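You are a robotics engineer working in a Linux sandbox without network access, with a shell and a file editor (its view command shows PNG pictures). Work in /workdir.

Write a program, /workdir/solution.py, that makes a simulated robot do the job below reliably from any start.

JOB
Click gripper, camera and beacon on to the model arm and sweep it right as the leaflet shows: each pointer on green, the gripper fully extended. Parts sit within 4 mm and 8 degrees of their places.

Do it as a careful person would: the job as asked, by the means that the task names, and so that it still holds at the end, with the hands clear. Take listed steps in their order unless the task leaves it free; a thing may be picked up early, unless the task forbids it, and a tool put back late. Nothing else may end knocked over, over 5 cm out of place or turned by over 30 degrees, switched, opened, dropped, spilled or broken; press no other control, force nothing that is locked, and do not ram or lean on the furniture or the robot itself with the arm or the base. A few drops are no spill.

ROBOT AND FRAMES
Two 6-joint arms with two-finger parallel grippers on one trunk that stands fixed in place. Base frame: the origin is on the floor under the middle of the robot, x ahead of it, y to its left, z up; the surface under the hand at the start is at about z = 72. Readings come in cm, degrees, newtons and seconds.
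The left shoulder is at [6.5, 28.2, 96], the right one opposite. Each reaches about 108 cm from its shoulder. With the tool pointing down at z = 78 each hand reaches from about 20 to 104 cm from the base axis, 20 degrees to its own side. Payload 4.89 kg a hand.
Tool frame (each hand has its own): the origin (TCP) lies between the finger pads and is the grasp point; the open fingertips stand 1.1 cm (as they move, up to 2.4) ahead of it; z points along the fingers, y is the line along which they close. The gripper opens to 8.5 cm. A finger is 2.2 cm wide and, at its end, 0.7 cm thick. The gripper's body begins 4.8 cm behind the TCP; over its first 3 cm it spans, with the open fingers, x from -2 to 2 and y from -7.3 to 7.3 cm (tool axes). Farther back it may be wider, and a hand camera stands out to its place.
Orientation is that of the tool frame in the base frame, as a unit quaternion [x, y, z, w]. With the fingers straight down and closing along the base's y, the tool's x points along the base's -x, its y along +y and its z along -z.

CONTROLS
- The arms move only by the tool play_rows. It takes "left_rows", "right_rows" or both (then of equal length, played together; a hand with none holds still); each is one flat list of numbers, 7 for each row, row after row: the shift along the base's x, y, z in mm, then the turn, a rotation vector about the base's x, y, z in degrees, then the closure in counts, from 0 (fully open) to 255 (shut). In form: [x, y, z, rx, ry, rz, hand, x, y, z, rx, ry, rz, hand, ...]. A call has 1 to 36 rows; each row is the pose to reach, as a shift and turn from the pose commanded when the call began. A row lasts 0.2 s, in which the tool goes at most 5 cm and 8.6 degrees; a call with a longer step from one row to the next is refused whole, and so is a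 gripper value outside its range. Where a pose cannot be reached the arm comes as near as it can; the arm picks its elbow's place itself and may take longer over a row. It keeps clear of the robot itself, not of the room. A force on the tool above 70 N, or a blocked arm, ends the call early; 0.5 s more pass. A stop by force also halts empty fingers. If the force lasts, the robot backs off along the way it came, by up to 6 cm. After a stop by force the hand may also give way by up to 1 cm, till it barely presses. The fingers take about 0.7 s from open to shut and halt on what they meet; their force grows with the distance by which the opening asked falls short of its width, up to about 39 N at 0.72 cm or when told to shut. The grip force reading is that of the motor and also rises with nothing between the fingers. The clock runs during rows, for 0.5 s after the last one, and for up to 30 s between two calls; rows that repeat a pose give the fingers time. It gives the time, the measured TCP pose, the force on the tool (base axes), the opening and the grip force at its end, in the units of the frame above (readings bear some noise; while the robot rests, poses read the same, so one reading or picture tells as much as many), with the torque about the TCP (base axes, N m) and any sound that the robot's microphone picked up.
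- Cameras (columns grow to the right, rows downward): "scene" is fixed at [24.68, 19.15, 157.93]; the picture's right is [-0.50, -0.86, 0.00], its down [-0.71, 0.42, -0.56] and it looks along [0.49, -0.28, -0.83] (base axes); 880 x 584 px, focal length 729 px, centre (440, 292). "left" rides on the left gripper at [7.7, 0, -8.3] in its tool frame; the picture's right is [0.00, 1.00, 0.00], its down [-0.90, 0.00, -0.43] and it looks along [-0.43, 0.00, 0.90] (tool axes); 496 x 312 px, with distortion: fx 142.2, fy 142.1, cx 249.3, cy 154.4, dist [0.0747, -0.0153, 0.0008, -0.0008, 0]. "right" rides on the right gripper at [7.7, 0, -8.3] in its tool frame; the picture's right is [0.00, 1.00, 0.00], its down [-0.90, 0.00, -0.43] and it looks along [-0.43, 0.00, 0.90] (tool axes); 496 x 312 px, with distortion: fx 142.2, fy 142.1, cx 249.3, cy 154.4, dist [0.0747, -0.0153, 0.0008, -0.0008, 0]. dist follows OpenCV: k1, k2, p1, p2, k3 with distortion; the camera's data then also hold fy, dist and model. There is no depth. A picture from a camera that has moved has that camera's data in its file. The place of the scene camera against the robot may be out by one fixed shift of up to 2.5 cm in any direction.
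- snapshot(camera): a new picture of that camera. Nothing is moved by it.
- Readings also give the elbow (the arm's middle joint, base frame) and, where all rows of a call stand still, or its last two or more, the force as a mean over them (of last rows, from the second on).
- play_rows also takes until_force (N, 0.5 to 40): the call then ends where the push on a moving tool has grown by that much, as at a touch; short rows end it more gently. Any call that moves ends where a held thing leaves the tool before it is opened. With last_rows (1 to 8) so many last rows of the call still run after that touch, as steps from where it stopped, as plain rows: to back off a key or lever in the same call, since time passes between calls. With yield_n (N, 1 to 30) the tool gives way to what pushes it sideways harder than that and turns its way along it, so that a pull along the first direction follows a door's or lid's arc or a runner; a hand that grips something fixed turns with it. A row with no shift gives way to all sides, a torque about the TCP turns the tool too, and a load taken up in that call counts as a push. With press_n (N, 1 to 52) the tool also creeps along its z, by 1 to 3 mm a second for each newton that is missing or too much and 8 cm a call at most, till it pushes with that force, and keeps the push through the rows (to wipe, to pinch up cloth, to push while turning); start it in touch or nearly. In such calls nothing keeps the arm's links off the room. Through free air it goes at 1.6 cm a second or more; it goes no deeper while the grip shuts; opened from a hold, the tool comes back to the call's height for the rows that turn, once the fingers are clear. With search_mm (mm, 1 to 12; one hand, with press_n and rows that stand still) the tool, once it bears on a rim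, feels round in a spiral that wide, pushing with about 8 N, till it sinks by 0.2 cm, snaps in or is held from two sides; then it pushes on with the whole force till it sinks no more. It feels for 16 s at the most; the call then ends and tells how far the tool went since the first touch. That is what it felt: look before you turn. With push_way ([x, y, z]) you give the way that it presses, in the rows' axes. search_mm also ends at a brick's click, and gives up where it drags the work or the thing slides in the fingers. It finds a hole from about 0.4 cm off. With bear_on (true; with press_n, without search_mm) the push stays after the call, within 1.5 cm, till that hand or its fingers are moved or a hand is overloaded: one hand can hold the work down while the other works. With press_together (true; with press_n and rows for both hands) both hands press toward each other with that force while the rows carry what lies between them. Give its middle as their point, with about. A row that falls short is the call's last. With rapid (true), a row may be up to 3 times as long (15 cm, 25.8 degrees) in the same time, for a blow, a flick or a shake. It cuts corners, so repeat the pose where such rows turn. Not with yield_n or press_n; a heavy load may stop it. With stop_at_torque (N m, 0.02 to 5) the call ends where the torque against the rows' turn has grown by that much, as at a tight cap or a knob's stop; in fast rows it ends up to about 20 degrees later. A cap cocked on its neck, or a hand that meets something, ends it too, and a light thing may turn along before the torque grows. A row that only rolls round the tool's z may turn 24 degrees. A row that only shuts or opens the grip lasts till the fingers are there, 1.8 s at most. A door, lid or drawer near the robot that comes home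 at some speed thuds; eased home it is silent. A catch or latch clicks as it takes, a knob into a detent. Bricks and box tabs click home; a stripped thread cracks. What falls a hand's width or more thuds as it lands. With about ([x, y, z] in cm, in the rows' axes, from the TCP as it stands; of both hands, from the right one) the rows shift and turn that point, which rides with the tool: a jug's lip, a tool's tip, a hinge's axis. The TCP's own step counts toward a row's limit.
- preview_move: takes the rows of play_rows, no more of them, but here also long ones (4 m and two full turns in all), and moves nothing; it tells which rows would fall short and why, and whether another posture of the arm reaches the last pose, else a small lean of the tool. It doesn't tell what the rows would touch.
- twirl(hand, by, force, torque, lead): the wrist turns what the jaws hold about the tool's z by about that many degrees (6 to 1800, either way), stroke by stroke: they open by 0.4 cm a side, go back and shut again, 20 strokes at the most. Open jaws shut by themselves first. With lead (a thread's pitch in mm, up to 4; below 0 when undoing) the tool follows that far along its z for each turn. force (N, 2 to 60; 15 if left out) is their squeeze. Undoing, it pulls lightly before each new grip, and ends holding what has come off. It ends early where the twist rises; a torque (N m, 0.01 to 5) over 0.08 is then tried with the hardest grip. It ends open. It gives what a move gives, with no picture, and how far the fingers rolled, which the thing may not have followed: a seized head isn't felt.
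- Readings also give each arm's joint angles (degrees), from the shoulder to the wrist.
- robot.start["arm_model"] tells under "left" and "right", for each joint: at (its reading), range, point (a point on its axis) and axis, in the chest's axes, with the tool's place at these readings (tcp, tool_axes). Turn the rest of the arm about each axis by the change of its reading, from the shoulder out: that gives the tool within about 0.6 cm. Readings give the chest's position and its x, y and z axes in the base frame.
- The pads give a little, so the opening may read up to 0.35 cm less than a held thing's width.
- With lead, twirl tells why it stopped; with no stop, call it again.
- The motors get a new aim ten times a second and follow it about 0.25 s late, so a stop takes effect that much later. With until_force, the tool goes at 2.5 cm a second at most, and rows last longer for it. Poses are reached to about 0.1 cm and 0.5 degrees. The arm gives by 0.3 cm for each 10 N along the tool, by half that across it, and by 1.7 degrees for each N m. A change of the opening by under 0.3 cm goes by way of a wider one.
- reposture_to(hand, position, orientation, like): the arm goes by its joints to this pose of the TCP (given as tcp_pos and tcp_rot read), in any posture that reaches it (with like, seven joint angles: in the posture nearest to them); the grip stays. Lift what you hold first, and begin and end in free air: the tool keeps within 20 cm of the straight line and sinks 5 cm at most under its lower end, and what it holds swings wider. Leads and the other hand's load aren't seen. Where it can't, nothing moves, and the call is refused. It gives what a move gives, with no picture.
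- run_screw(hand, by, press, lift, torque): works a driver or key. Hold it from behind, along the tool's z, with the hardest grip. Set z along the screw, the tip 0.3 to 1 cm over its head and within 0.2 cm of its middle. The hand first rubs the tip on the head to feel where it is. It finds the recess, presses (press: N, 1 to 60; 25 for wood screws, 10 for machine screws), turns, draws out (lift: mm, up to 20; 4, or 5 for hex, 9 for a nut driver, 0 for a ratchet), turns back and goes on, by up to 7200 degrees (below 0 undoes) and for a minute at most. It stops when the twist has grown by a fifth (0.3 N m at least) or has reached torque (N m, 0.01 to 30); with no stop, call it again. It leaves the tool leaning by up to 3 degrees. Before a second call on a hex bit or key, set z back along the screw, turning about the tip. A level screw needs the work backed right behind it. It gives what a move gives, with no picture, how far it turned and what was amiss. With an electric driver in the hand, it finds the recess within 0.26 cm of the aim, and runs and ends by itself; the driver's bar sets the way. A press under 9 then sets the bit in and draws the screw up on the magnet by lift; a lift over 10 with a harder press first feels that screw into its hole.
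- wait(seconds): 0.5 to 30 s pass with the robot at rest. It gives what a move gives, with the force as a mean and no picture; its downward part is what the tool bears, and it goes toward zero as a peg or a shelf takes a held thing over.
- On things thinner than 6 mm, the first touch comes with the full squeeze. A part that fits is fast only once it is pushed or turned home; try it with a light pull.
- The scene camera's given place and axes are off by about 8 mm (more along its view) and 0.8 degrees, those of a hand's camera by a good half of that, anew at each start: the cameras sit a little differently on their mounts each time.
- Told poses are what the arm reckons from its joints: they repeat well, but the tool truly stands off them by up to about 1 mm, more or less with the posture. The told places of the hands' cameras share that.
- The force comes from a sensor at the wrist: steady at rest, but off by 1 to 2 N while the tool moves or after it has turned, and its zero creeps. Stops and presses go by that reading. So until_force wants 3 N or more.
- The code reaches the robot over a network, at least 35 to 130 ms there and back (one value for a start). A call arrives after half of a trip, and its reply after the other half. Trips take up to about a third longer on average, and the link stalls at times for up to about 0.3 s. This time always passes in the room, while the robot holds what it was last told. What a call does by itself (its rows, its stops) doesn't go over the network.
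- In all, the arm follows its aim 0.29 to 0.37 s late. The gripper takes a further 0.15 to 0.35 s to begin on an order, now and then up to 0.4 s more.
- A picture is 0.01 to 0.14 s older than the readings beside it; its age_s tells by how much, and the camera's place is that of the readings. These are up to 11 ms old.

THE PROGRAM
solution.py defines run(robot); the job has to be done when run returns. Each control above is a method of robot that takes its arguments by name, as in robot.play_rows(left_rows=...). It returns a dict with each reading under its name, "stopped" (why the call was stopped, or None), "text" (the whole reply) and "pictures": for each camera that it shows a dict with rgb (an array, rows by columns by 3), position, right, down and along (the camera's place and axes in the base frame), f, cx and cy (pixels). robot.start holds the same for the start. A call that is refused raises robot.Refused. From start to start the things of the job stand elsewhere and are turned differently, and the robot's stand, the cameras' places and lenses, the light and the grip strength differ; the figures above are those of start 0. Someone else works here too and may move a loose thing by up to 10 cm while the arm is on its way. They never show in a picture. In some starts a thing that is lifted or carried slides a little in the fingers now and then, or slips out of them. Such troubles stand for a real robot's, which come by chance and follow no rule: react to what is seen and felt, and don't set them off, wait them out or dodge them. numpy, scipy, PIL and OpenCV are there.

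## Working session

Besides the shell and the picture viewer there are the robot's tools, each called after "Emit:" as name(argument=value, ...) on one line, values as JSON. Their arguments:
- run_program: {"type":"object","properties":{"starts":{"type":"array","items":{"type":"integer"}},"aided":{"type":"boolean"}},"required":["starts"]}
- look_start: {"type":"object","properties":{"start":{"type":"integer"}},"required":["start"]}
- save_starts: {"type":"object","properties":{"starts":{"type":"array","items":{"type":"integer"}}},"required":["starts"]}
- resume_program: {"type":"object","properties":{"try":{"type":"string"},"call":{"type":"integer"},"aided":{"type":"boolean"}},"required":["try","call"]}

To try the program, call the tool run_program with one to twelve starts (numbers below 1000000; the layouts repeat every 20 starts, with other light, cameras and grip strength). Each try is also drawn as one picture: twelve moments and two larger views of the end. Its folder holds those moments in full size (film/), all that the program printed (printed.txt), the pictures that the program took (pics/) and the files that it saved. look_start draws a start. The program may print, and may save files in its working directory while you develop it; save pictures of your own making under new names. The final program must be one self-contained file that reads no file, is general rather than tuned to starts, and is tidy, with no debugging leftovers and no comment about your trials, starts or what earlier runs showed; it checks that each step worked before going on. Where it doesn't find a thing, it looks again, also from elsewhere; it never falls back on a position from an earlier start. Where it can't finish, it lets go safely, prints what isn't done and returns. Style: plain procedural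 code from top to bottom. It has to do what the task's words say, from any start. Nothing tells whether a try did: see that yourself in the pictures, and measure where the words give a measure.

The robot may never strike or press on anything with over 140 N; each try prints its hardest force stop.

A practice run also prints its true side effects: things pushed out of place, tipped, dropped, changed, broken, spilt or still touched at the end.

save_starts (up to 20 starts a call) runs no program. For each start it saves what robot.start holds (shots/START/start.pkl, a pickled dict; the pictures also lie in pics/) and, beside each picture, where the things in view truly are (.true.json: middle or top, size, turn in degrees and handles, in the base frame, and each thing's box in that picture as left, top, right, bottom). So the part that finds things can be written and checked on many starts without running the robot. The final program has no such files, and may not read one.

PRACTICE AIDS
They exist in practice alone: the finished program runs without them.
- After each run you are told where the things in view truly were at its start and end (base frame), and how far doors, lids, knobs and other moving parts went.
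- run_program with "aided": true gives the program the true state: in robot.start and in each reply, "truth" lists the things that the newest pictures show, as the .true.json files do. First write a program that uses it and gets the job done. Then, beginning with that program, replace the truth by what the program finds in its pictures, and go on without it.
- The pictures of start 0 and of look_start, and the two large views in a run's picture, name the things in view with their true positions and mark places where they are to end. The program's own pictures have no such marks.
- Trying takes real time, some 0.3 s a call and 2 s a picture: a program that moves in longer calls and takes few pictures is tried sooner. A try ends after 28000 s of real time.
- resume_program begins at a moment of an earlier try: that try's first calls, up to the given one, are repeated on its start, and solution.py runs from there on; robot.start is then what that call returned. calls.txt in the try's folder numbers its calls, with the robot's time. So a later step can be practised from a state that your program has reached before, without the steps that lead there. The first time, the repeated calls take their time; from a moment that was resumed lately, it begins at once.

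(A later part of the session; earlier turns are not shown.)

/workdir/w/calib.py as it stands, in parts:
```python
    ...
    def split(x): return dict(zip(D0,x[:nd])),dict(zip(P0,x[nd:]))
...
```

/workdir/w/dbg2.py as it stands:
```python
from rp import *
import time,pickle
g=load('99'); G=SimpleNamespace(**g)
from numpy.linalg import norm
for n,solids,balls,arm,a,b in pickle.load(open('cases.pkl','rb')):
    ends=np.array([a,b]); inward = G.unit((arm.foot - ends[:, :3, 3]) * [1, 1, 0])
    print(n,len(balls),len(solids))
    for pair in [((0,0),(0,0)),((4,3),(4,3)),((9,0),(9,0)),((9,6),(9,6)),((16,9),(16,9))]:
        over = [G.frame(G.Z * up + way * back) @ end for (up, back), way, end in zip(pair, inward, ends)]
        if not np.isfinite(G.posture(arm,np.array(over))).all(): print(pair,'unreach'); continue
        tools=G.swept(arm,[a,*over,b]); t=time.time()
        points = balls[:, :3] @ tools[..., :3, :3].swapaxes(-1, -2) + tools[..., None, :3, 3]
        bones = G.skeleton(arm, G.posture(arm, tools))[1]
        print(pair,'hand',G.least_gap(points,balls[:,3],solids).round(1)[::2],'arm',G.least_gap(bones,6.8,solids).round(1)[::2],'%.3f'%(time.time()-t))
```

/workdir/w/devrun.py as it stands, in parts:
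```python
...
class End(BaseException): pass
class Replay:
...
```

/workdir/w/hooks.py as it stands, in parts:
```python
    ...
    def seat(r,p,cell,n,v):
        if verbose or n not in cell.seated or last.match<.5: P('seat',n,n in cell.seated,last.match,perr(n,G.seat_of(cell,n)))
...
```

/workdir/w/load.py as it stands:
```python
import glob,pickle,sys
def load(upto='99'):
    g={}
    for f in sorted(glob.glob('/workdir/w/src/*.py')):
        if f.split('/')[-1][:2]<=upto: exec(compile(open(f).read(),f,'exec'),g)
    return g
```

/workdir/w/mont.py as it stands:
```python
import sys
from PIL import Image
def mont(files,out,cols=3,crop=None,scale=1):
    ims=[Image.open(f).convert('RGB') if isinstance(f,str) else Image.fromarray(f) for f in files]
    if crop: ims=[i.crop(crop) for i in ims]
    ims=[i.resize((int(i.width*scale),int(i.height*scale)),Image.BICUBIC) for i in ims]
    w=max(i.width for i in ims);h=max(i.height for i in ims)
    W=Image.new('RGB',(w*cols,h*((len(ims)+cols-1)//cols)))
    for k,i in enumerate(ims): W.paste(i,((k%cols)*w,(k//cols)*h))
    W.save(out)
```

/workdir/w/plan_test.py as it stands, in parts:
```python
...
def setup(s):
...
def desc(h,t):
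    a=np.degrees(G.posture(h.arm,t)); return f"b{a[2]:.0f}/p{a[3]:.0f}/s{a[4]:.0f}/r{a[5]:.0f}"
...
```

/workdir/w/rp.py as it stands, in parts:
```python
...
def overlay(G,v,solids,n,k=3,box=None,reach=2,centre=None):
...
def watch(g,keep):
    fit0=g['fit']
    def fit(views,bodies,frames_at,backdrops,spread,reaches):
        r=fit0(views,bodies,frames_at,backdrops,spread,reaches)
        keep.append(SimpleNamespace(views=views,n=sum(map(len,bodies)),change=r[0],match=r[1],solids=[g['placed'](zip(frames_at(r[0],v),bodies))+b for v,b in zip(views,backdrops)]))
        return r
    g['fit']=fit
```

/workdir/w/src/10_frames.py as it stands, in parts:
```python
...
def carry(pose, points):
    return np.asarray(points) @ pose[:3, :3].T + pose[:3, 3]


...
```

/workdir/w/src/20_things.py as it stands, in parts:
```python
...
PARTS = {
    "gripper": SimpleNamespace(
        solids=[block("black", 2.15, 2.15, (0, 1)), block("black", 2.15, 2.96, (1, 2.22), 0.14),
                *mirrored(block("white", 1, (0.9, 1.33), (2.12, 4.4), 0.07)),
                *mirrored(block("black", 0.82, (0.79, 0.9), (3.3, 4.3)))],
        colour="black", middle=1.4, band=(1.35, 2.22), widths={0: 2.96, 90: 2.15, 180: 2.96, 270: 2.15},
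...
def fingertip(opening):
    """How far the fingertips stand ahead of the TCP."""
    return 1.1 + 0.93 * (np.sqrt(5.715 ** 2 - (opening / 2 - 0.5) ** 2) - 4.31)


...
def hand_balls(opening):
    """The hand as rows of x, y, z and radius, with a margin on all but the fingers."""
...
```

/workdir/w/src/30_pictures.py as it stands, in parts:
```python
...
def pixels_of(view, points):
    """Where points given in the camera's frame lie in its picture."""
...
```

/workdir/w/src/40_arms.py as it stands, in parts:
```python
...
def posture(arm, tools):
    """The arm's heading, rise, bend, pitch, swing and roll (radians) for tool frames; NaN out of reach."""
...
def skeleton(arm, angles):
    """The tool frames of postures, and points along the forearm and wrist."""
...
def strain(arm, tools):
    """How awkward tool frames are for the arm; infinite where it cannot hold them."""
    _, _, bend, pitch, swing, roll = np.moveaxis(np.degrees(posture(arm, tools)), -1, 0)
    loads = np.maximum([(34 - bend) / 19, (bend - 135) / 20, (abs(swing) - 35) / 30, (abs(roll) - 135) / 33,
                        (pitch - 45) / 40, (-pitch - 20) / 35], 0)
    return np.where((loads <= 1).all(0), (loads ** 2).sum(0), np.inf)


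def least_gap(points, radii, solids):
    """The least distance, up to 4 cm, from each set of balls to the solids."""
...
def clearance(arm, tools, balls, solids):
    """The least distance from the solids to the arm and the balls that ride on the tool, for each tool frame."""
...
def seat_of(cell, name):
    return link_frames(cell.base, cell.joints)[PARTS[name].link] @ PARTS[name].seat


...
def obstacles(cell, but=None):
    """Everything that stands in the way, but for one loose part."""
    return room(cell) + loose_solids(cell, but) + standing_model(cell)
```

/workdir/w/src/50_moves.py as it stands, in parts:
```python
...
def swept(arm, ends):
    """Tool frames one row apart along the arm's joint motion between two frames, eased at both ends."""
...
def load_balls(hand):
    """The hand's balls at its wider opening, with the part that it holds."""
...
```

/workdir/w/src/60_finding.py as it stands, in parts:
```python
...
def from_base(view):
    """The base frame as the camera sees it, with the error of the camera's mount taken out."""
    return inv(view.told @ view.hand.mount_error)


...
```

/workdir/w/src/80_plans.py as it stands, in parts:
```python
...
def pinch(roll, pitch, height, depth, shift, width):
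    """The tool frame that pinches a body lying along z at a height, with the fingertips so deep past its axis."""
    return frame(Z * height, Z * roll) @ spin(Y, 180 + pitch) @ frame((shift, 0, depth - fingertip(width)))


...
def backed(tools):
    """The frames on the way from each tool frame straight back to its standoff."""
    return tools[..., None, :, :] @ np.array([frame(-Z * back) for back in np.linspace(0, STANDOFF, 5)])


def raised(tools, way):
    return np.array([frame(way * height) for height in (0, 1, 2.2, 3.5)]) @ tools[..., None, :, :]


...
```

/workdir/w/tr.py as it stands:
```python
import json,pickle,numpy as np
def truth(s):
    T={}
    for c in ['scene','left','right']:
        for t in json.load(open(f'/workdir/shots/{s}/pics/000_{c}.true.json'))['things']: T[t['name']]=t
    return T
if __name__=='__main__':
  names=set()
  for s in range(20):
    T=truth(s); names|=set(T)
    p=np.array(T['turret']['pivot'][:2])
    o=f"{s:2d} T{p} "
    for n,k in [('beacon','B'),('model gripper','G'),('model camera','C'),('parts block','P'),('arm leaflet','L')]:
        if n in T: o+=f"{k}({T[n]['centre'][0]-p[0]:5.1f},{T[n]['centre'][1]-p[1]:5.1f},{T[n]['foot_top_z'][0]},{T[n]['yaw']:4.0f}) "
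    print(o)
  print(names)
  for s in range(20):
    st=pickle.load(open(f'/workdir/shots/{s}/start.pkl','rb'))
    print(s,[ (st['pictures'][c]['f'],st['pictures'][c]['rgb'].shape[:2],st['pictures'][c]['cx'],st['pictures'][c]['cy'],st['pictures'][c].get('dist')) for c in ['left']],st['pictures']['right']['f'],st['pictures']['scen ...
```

```bash
cd /workdir/w; cat > dbg1.py <<'E'
from rp import *
import time,pickle,sys
g=load('99'); G=SimpleNamespace(**g)
r0=g['route']; cases=[]
def route(cell,hand,goal,m):
    t=time.process_time(); r=r0(cell,hand,goal,m); t=time.process_time()-t
    if r is None and m<1:
        cases.append((rp.n,G.obstacles(cell)+hand.neighbour,G.load_balls(hand),hand.arm,hand.aim,goal))
        solids,balls=cases[-1][1:3]
        print(rp.n,'%.2fs'%t,hand.aim[:3,3],hand.aim[:3,2],goal[:3,3],np.degrees(G.posture(hand.arm,np.array([hand.aim,goal]))).round().tolist(),G.clearance(hand.arm,np.array([hand.aim,goal]),balls,solids))
        raise End()
    return r
g['route']=route
rp=Replay(tuple(map(int,sys.argv[1].split(','))))
try: g['run'](rp)
except End as e: print(e)
pickle.dump(cases,open('cases.pkl','wb'))
E
python dbg1.py 16,19; python dbg2.py; python tr.py | head -21
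```

```text
71 2.65s [75.76 -2.03 80.51] [ 0.22 -0.39 -0.89] [ 44.  36. 106.] [[-18.0, 41.0, 80.0, 20.0, -17.0, 39.0], [11.0, 107.0, 117.0, 0.0, -0.0, 11.0]] [4. 4.]

71 656 53
 0 T[ 72.5 -13.7] B(-10.8, 28.0,72.0, -30) G(-10.0, 16.8,72.0, -49) C(  5.1, 18.9,72.0, 107) P(  2.1, 16.6,72.0, -75) L( 24.4, 23.5,72.0, -75) 
 1 T[67.5  1.3] B(  8.6, 20.3,72.0,  85) G( -4.2, 11.6,72.0,  27) C(  3.7, 24.7,72.0, -16) P( -4.0, 26.0,72.0, -90) 
 2 T[77.5 -3.7] B( -1.4, 21.4,72.0,-165) G(  5.9, 14.1,72.0,  97) C(-12.7, 14.3,72.0,  53) P(-14.8, 20.8,72.0, -87) 
 3 T[ 72.5 -13.7] B(  4.8, 28.9,72.0,-132) G( -9.6, 13.4,72.0,   5) C(  1.8, 23.9,72.0,-150) P( -4.0, 26.0,72.0, -90) L( 24.1, 24.4,72.0, -73) 
 4 T[ 72.5 -13.7] B( -2.2, 33.3,72.2,-115) G( -3.8, 13.0,72.0,  49) C(  2.5, 21.1,72.0, -88) P( -3.5, 30.6,72.0,-115) 
 5 T[77.5 -3.7] B(-11.2, 30.0,72.0,  91) G(-16.4, -0.3,72.0,  44) C( -2.3, 11.6,72.0, -95) P( -4.0, 26.0,72.0, -90) 
 6 T[77.5 -3.7] B( 14.3, 25.3,72.0,  26) G(-12.0, 11.5,72.0,-165) C( -5.0, 30.1,72.0, 145) P( -9.0, 30.5,72.0,-103) 
 7 T[ 67.5 -18.7] B( 11.1, 31.0,72.0, 128) G(  3.8, 10.1,72.0,-149) C(  0.3, 27.2,72.0,  66) P( -4.0, 26.0,72.0, -90) 
 8 T[72.5 -8.7] B( -5.9, 38.9,72.0, 115) G(-12.4,  5.2,72.0,-148) C( -9.2, 27.4,72.0,  44) P( -4.0, 26.0,72.0, -90) L( 25.0, 24.3,72.0,-102) 
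 9 T[ 72.5 -13.7] B( 11.6, 22.5,72.0,  59) G( -9.7, 15.4,72.0, -14) C(  2.6, 21.4,72.0, 153) P( -4.0, 26.0,72.0, -90) L( 30.7, 25.3,72.0, -84) 
10 T[77.5 -3.7] B( -8.5, 34.7,72.0,  -3) G( -2.1, 11.4,72.0,-113) C(  3.2, 18.7,72.0, 124) P( -4.0, 26.0,72.0, -90) L( 30.1, 26.7,72.0, -80) 
11 T[ 72.5 -18.7] B(  3.7, 38.4,72.0,-144) G(-16.5,  2.7,72.0,  -1) C( -5.1, 17.2,72.0, 104) P( -2.9, 23.6,72.0, -82) 
12 T[72.5  1.3] B(-12.2, 29.9,72.0, 144) G(-16.0, 17.9,72.0,-156) C(-11.2, 22.8,72.0,-157) P( -4.0, 26.0,72.0, -90) 
13 T[77.5  1.3] B(  5.6, 27.9,72.0, -36) G(-16.9,  0.9,72.0,  97) C(  1.0, 18.6,72.0, -79) P( -4.0, 26.0,72.0, -90) 
14 T[72.5 -3.7] B(-19.0, 25.6,72.0,  48) G(-12.6, 13.3,72.0,-139) C(  0.5, 16.9,72.0, -20) P(  0.1, 23.0,72.0,-121) 
15 T[ 67.5 -13.7] B(  4.5, 27.7,72.0, -20) G(-19.6, -2.4,72.0, 157) C( -8.9, 16.2,72.0,  13) P( -4.0, 26.0,72.0, -90) L( 23.9, 26.7,72.0, -75) 
16 T[77.5 -3.7] B( -1.0, 27.4,72.0,-138) G(-14.3, 11.3,72.0,  41) C(-12.3, 28.6,72.0,-174) P(-15.4, 26.9,72.0, -58) 
17 T[ 72.5 -13.7] B( -1.8, 29.6,71.6, -42) G(  0.9, 12.5,72.0,-118) C(  2.1, 17.4,72.0,  99) P( -8.3, 21.8,72.0, -91) 
18 T[72.5 -3.7] B( -2.2, 32.3,72.0,  47) G(-11.2, 15.9,72.0,-154) C(  8.7, 18.5,72.0,   3) P(  4.8, 17.5,72.0,-109) L( 22.9, 21.1,72.0, -91) 
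19 T[ 77.5 -23.7] B(  3.4, 38.0,72.0, 143) G(-18.2,  6.9,72.0,  69) C(  0.3, 18.9,72.0, 165) P( -4.0, 26.0,72.0, -90) 
{'model gripper', 'model camera', 'wrist', 'turret', 'parts block', 'forearm', 'arm leaflet', 'upper arm', 'beacon', 'slide'}Traceback (most recent call last):
  File "/workdir/w/dbg2.py", line 11, in <module>
    tools=G.swept(arm,[a,*over,b]); t=time.time()
  File "/workdir/w/src/50_moves.py", line 50, in swept
    fine = np.linspace(*posture(arm, ends), 60)
                        ~~~~~~~^^^^^^^^^^^
  File "/workdir/w/src/40_arms.py", line 16, in posture
    along = tools[..., :3, 2]
            ~~~~~^^^^^^^^^^^^
TypeError: list indices must be integers or slices, not tuple
```

```bash
cd /workdir/w; cat > rest.py <<'E'
from rp import *
import sys
ims=[]
for a in sys.argv[1:]:
    run=tuple(map(int,a.split(',')))
    g=load('99'); G=SimpleNamespace(**g); f0=g['fit_resting']; rp=Replay(run[:2],run[3])
    keep=[]; watch(g,keep)
    def fr(cell,name,spot,views):
        keep.clear(); r=f0(cell,name,spot,views)
        if rp.n>=run[2]:
            k=max(keep,key=lambda k:k.match); print(rp.n,name,spot,r is not None,np.sort([k.match for k in keep])[-8:],rp.truth.get('model '+name))
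            for v,S in zip(views,k.solids):
                c=G.pixels_of(v,G.carry(G.from_base(v),spot+G.Z)); ims.append(overlay(G,v,S,k.n,k=5,box=64,centre=c))
        return r
    g['fit_resting']=fr
    try: g['run'](rp)
    except End as e: print(e)
while len(ims)%3: ims.append(ims[0]*0)
cv2.imwrite('o.png',np.vstack([np.hstack(ims[i:i+3]) for i in range(0,len(ims),3)])[...,::-1])
E
python rest.py 16,0,163,220
```

```text
   [50] None snap
   [121] stopped in row 13 (right hand): the force on the tool changed by as mu None
   [145] stopped in row 13 (right hand): the force on the tool changed by as mu None
   [162] stopped in row 16 (right hand): the held thing left the tool; the comm thud
177 camera [75.6  -4.8  72.06] False [0.33 0.34 0.34 0.34 0.35 0.35 0.35 0.36] {'name': 'model camera', 'centre': [75.4, -4.4, 73.2], 'size': [2.2, 2.0, 3.8], 'yaw': -9.0, 'tilt': 106, 'foot_top_z': [71.7, 74.8]}
197 camera [75.6  -4.4  72.13] False [0.31 0.31 0.31 0.31 0.32 0.32 0.32 0.33] {'name': 'model camera', 'centre': [75.4, -4.4, 73.2], 'size': [2.2, 2.0, 3.8], 'yaw': -9.0, 'tilt': 106, 'foot_top_z': [71.7, 74.8]}
217 camera [75.6  -4.4  72.18] False [0.29 0.29 0.29 0.3  0.31 0.31 0.31 0.31] {'name': 'model camera', 'centre': [75.4, -4.4, 73.2], 'size': [2.2, 2.0, 3.8], 'yaw': -9.0, 'tilt': 106, 'foot_top_z': [71.7, 74.8]}
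diverged at 221: play_rows vs play_rows
```

View /workdir/w/o.png

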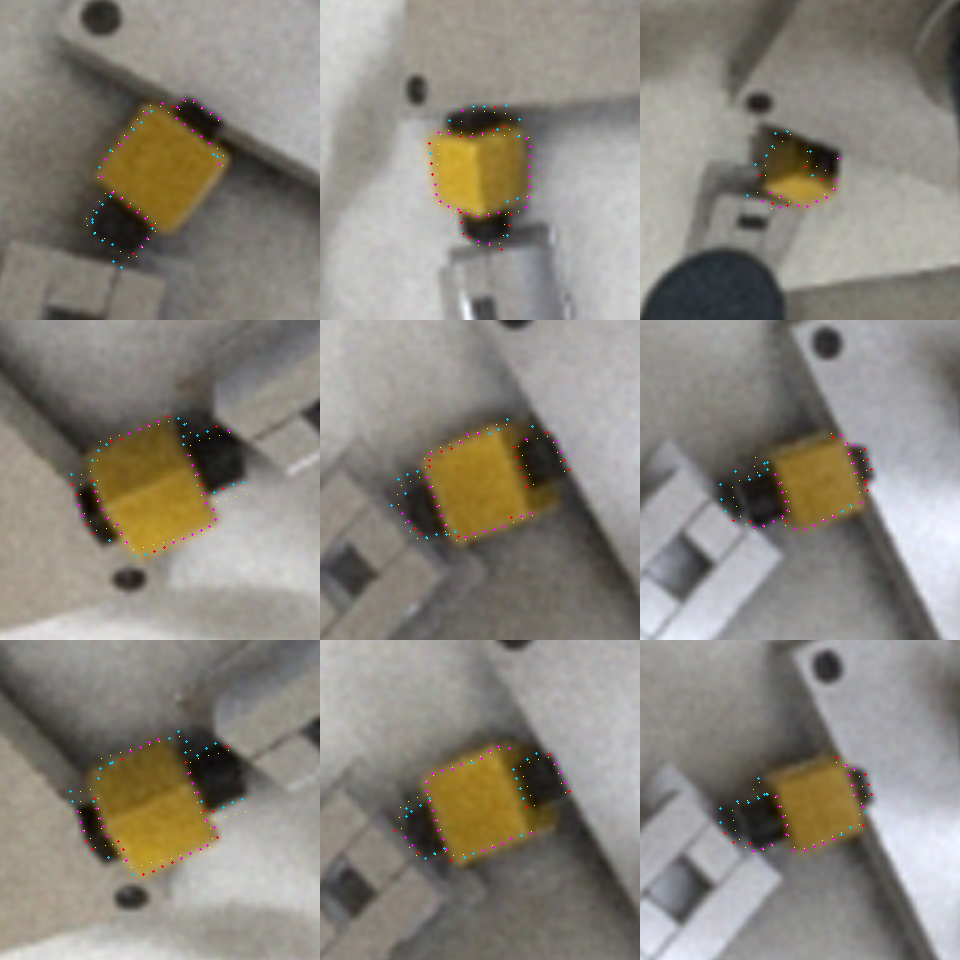

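```bash
cd /workdir/w; cat > dbg2.py <<'E'
from rp import *
import time,pickle
g=load('99'); G=SimpleNamespace(**g)
for n,solids,balls,arm,a,b in pickle.load(open('cases.pkl','rb')):
    tools=G.swept(arm,np.array([a,b]))
    bones = G.skeleton(arm, G.posture(arm, tools))[1]
    points = balls[:, :3] @ tools[..., :3, :3].swapaxes(-1, -2) + tools[..., None, :3, 3]
    for s in solids:
        h,r=G.least_gap(points,balls[:,3],[s]),G.least_gap(bones,6.8,[s])
        if min(h.min(),r.min())<2.3: print(s.colour,s.points.min(0),s.points.max(0),h.round(1),r.round(1))
    print(tools[:,:3,3]); print(bones[-1]); print(arm)
E
python dbg2.py
```

```text
table [47.56 48.28 72.02] [157.56 126.28 192.02] [4. 4. 4. 4. 4. 4. 4. 4. 4. 4. 4. 4. 4. 4. 4. 4. 4. 4. 4. 4. 4. 4. 4. 4. 4. 4.] [ 4.   4.   4.   4.   4.   4.   4.   4.   4.   4.   3.3  2.5  2.1  1.2  0.6 -0.3 -1.1 -2.  -2.8 -1.3  0.7  2.   3.9  4.   4.   4. ]
[[ 75.76  -1.41  81.07]
 [ 75.73  -0.17  82.18]
 [ 75.59   1.71  83.82]
 [ 75.33   3.61  85.44]
 [ 74.95   5.51  87.01]
 [ 74.44   7.41  88.55]
 [ 73.81   9.31  90.05]
 [ 73.06  11.2   91.51]
 [ 72.19  13.08  92.91]
 [ 71.2   14.93  94.27]
 [ 70.09  16.75  95.57]
 [ 68.86  18.54  96.81]
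 [ 67.52  20.29  97.99]
 [ 66.06  21.99  99.1 ]
 [ 64.5   23.64 100.15]
 [ 62.83  25.23 101.12]
 [ 61.07  26.75 102.02]
 [ 59.2   28.21 102.83]
 [ 57.25  29.59 103.56]
 [ 55.21  30.89 104.21]
 [ 53.1   32.1  104.76]
 [ 50.91  33.22 105.22]
 [ 48.66  34.25 105.58]
 [ 46.35  35.17 105.84]
 [ 44.79  35.74 105.96]
 [ 44.    36.   106.  ]]
[[ -6.36  39.52 136.59]
 [ -0.04  40.79 135.53]
 [  6.28  42.06 134.46]
 [ 12.6   43.34 133.39]
 [ 18.92  44.61 132.33]
 [ 25.23  45.89 131.26]
 [ 31.55  47.16 130.2 ]
 [ 31.55  47.16 130.2 ]
 [ 32.88  40.59 130.2 ]
 [ 34.2   34.02 130.2 ]
 [ 34.2   34.02 130.2 ]
 [ 40.08  35.21 130.2 ]
 [ 45.96  36.4  130.2 ]]
namespace(foot=array([ 6.01, 42.01, 96.01]), upper=np.float64(42.49673347486152), fore=np.float64(39.195842677940526), offset=np.float64(-13.399302000000002), link=np.float64(9.997971802452083), hand=np.float64(24.198001642387638))
```

```bash
cd /workdir/w; cat > camgr.py <<'E'
from plan_test import *
from itertools import product
P=G.PARTS['camera']
face=np.array([(0,0,0)],float)
def area(grasp,w):
    pts=np.array([(0,y,z) for y in np.linspace(-.95,.95,20) for z in np.linspace(.65,2.8,22)])
    q=G.carry(np.linalg.inv(grasp),pts); return np.mean((abs(q[:,0])<1.1)&(q[:,2]<G.fingertip(w)))*1.9*2.15
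for s in (0,2,13,19,11,12):
    cell=setup(s); cell.seated=['gripper']; cell.loose={}; seat=G.seat_of(cell,'camera'); S=G.obstacles(cell); out=[]
    for h,roll,p,sh,li in product(cell.hands.values(),(90,270),range(-24,25,4),np.arange(-.8,.81,.2),(0,.2,.4)):
        sn,cs=np.sin(np.radians(p)),np.cos(np.radians(p))
        gr=G.pinch(roll,p,1.35+li+.4*cs+1.1*abs(sn)-sh*sn,.4,sh,2.17); t=seat@gr
        st=G.strain(h.arm,np.concatenate([G.backed(t),G.raised(t,G.Z)])).max()
        if not np.isfinite(st): continue
        a=G.clearance(h.arm,G.backed(t),G.hand_balls(3.77),S).min()
        b=G.clearance(h.arm,G.raised(t,G.Z),G.hand_balls(2.17),S).min()
        if a>.25 and b>.15: out.append((round(area(gr,2.17),2),h.side[0],roll,p,round(sh,1),li,round(st,2),round(a,2),round(b,2),desc(h,t)))
    out.sort(reverse=True); print(s,cell.base[:2,3],len(out))
    for o in out[:7]: print('   ',*o)
E
python camgr.py
```

```text
0 [ 72.5 -13.7] 106
    2.42 r 270 8 0.2 0 0.65 0.81 0.18 b28/p7/s4/r154
    2.42 r 90 -8 -0.2 0 0.32 0.81 0.18 b28/p7/s4/r-26
    2.2 r 270 8 0.4 0 0.74 0.75 0.18 b27/p7/s4/r154
    2.2 r 90 -8 -0.4 0 0.41 0.75 0.18 b27/p7/s4/r-26
    2.14 r 270 12 0.4 0 0.32 0.68 0.16 b36/p11/s5/r154
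    2.14 r 90 -12 -0.4 0 0.01 0.68 0.16 b36/p11/s5/r-26
    2.14 l 270 12 0.4 0 0.88 0.68 0.16 b23/p5/s11/r114
2 [77.5 -3.7] 38
    2.14 l 270 12 0.4 0 0.83 0.68 0.16 b23/p6/s10/r122
    2.14 l 90 -12 -0.4 0 0.83 0.68 0.16 b23/p6/s10/r-58
    1.94 l 270 12 0.6 0 0.9 0.68 0.16 b22/p6/s10/r122
    1.94 l 90 -12 -0.6 0 0.9 0.68 0.16 b22/p6/s10/r-58
    1.92 l 270 16 0.6 0 0.37 0.5 0.16 b27/p8/s14/r121
    1.92 l 90 -16 -0.6 0 0.37 0.5 0.16 b27/p8/s14/r-59
    1.8 l 270 12 0.4 0.2 0.88 0.81 0.25 b22/p6/s10/r122
13 [77.5  1.3] 74
    2.58 l 270 4 -0.0 0 0.9 0.81 0.24 b24/p2/s3/r126
    2.58 l 90 -4 -0.0 0 0.9 0.81 0.24 b24/p2/s3/r-54
    2.51 l 270 4 0.2 0 0.99 0.83 0.24 b23/p2/s3/r126
    2.51 l 90 -4 -0.2 0 0.99 0.83 0.24 b23/p2/s3/r-54
    2.42 l 270 8 0.2 0 0.28 0.81 0.18 b29/p5/s7/r125
    2.42 l 90 -8 -0.2 0 0.28 0.81 0.18 b29/p5/s7/r-55
    2.22 l 270 4 -0.0 0.2 0.95 0.81 0.27 b24/p2/s3/r126
19 [ 77.5 -23.7] 60
    2.42 r 270 8 0.2 0 0.76 0.81 0.18 b24/p7/s4/r147
    2.42 r 90 -8 -0.2 0 0.63 0.81 0.18 b24/p7/s4/r-33
    2.2 r 270 8 0.4 0 0.9 0.75 0.18 b23/p7/s4/r147
    2.2 r 90 -8 -0.4 0 0.77 0.75 0.18 b23/p7/s4/r-33
    2.14 r 270 12 0.4 0 0.18 0.68 0.16 b33/p10/s7/r146
    2.14 r 90 -12 -0.4 0 0.06 0.68 0.16 b33/p10/s7/r-34
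    2.06 r 270 8 0.2 0.2 0.79 0.81 0.27 b24/p7/s4/r147
11 [ 72.5 -18.7] 98
    2.58 r 270 4 -0.0 0 0.4 0.81 0.24 b31/p3/s2/r151
    2.58 r 90 -4 -0.0 0 0.17 0.81 0.24 b31/p3/s2/r-29
    2.51 r 270 4 0.2 0 0.46 0.83 0.24 b30/p4/s2/r151
    2.51 r 90 -4 -0.2 0 0.22 0.83 0.24 b30/p4/s2/r-29
    2.42 r 270 8 0.2 0 0.23 0.81 0.18 b38/p7/s4/r151
    2.42 r 90 -8 -0.2 0 0.0 0.81 0.18 b38/p7/s4/r-29
    2.27 r 270 4 0.4 0 0.52 0.85 0.24 b29/p4/s2/r151
12 [72.5  1.3] 226
    2.79 l 270 0 -0.0 0 0.0 0.82 0.29 b43/p-0/s-0/r126
    2.79 l 90 0 -0.0 0 0.0 0.82 0.29 b43/p0/s0/r-54
    2.65 l 270 0 0.2 0 0.0 0.89 0.29 b42/p-0/s-0/r127
    2.65 l 270 0 -0.2 0 0.0 0.81 0.26 b43/p-0/s-0/r126
    2.65 l 90 0 0.2 0 0.0 0.81 0.26 b43/p0/s0/r-54
    2.65 l 90 0 -0.2 0 0.0 0.89 0.29 b42/p0/s0/r-53
    2.58 l 270 4 -0.0 0 0.0 0.81 0.24 b46/p2/s3/r125
```

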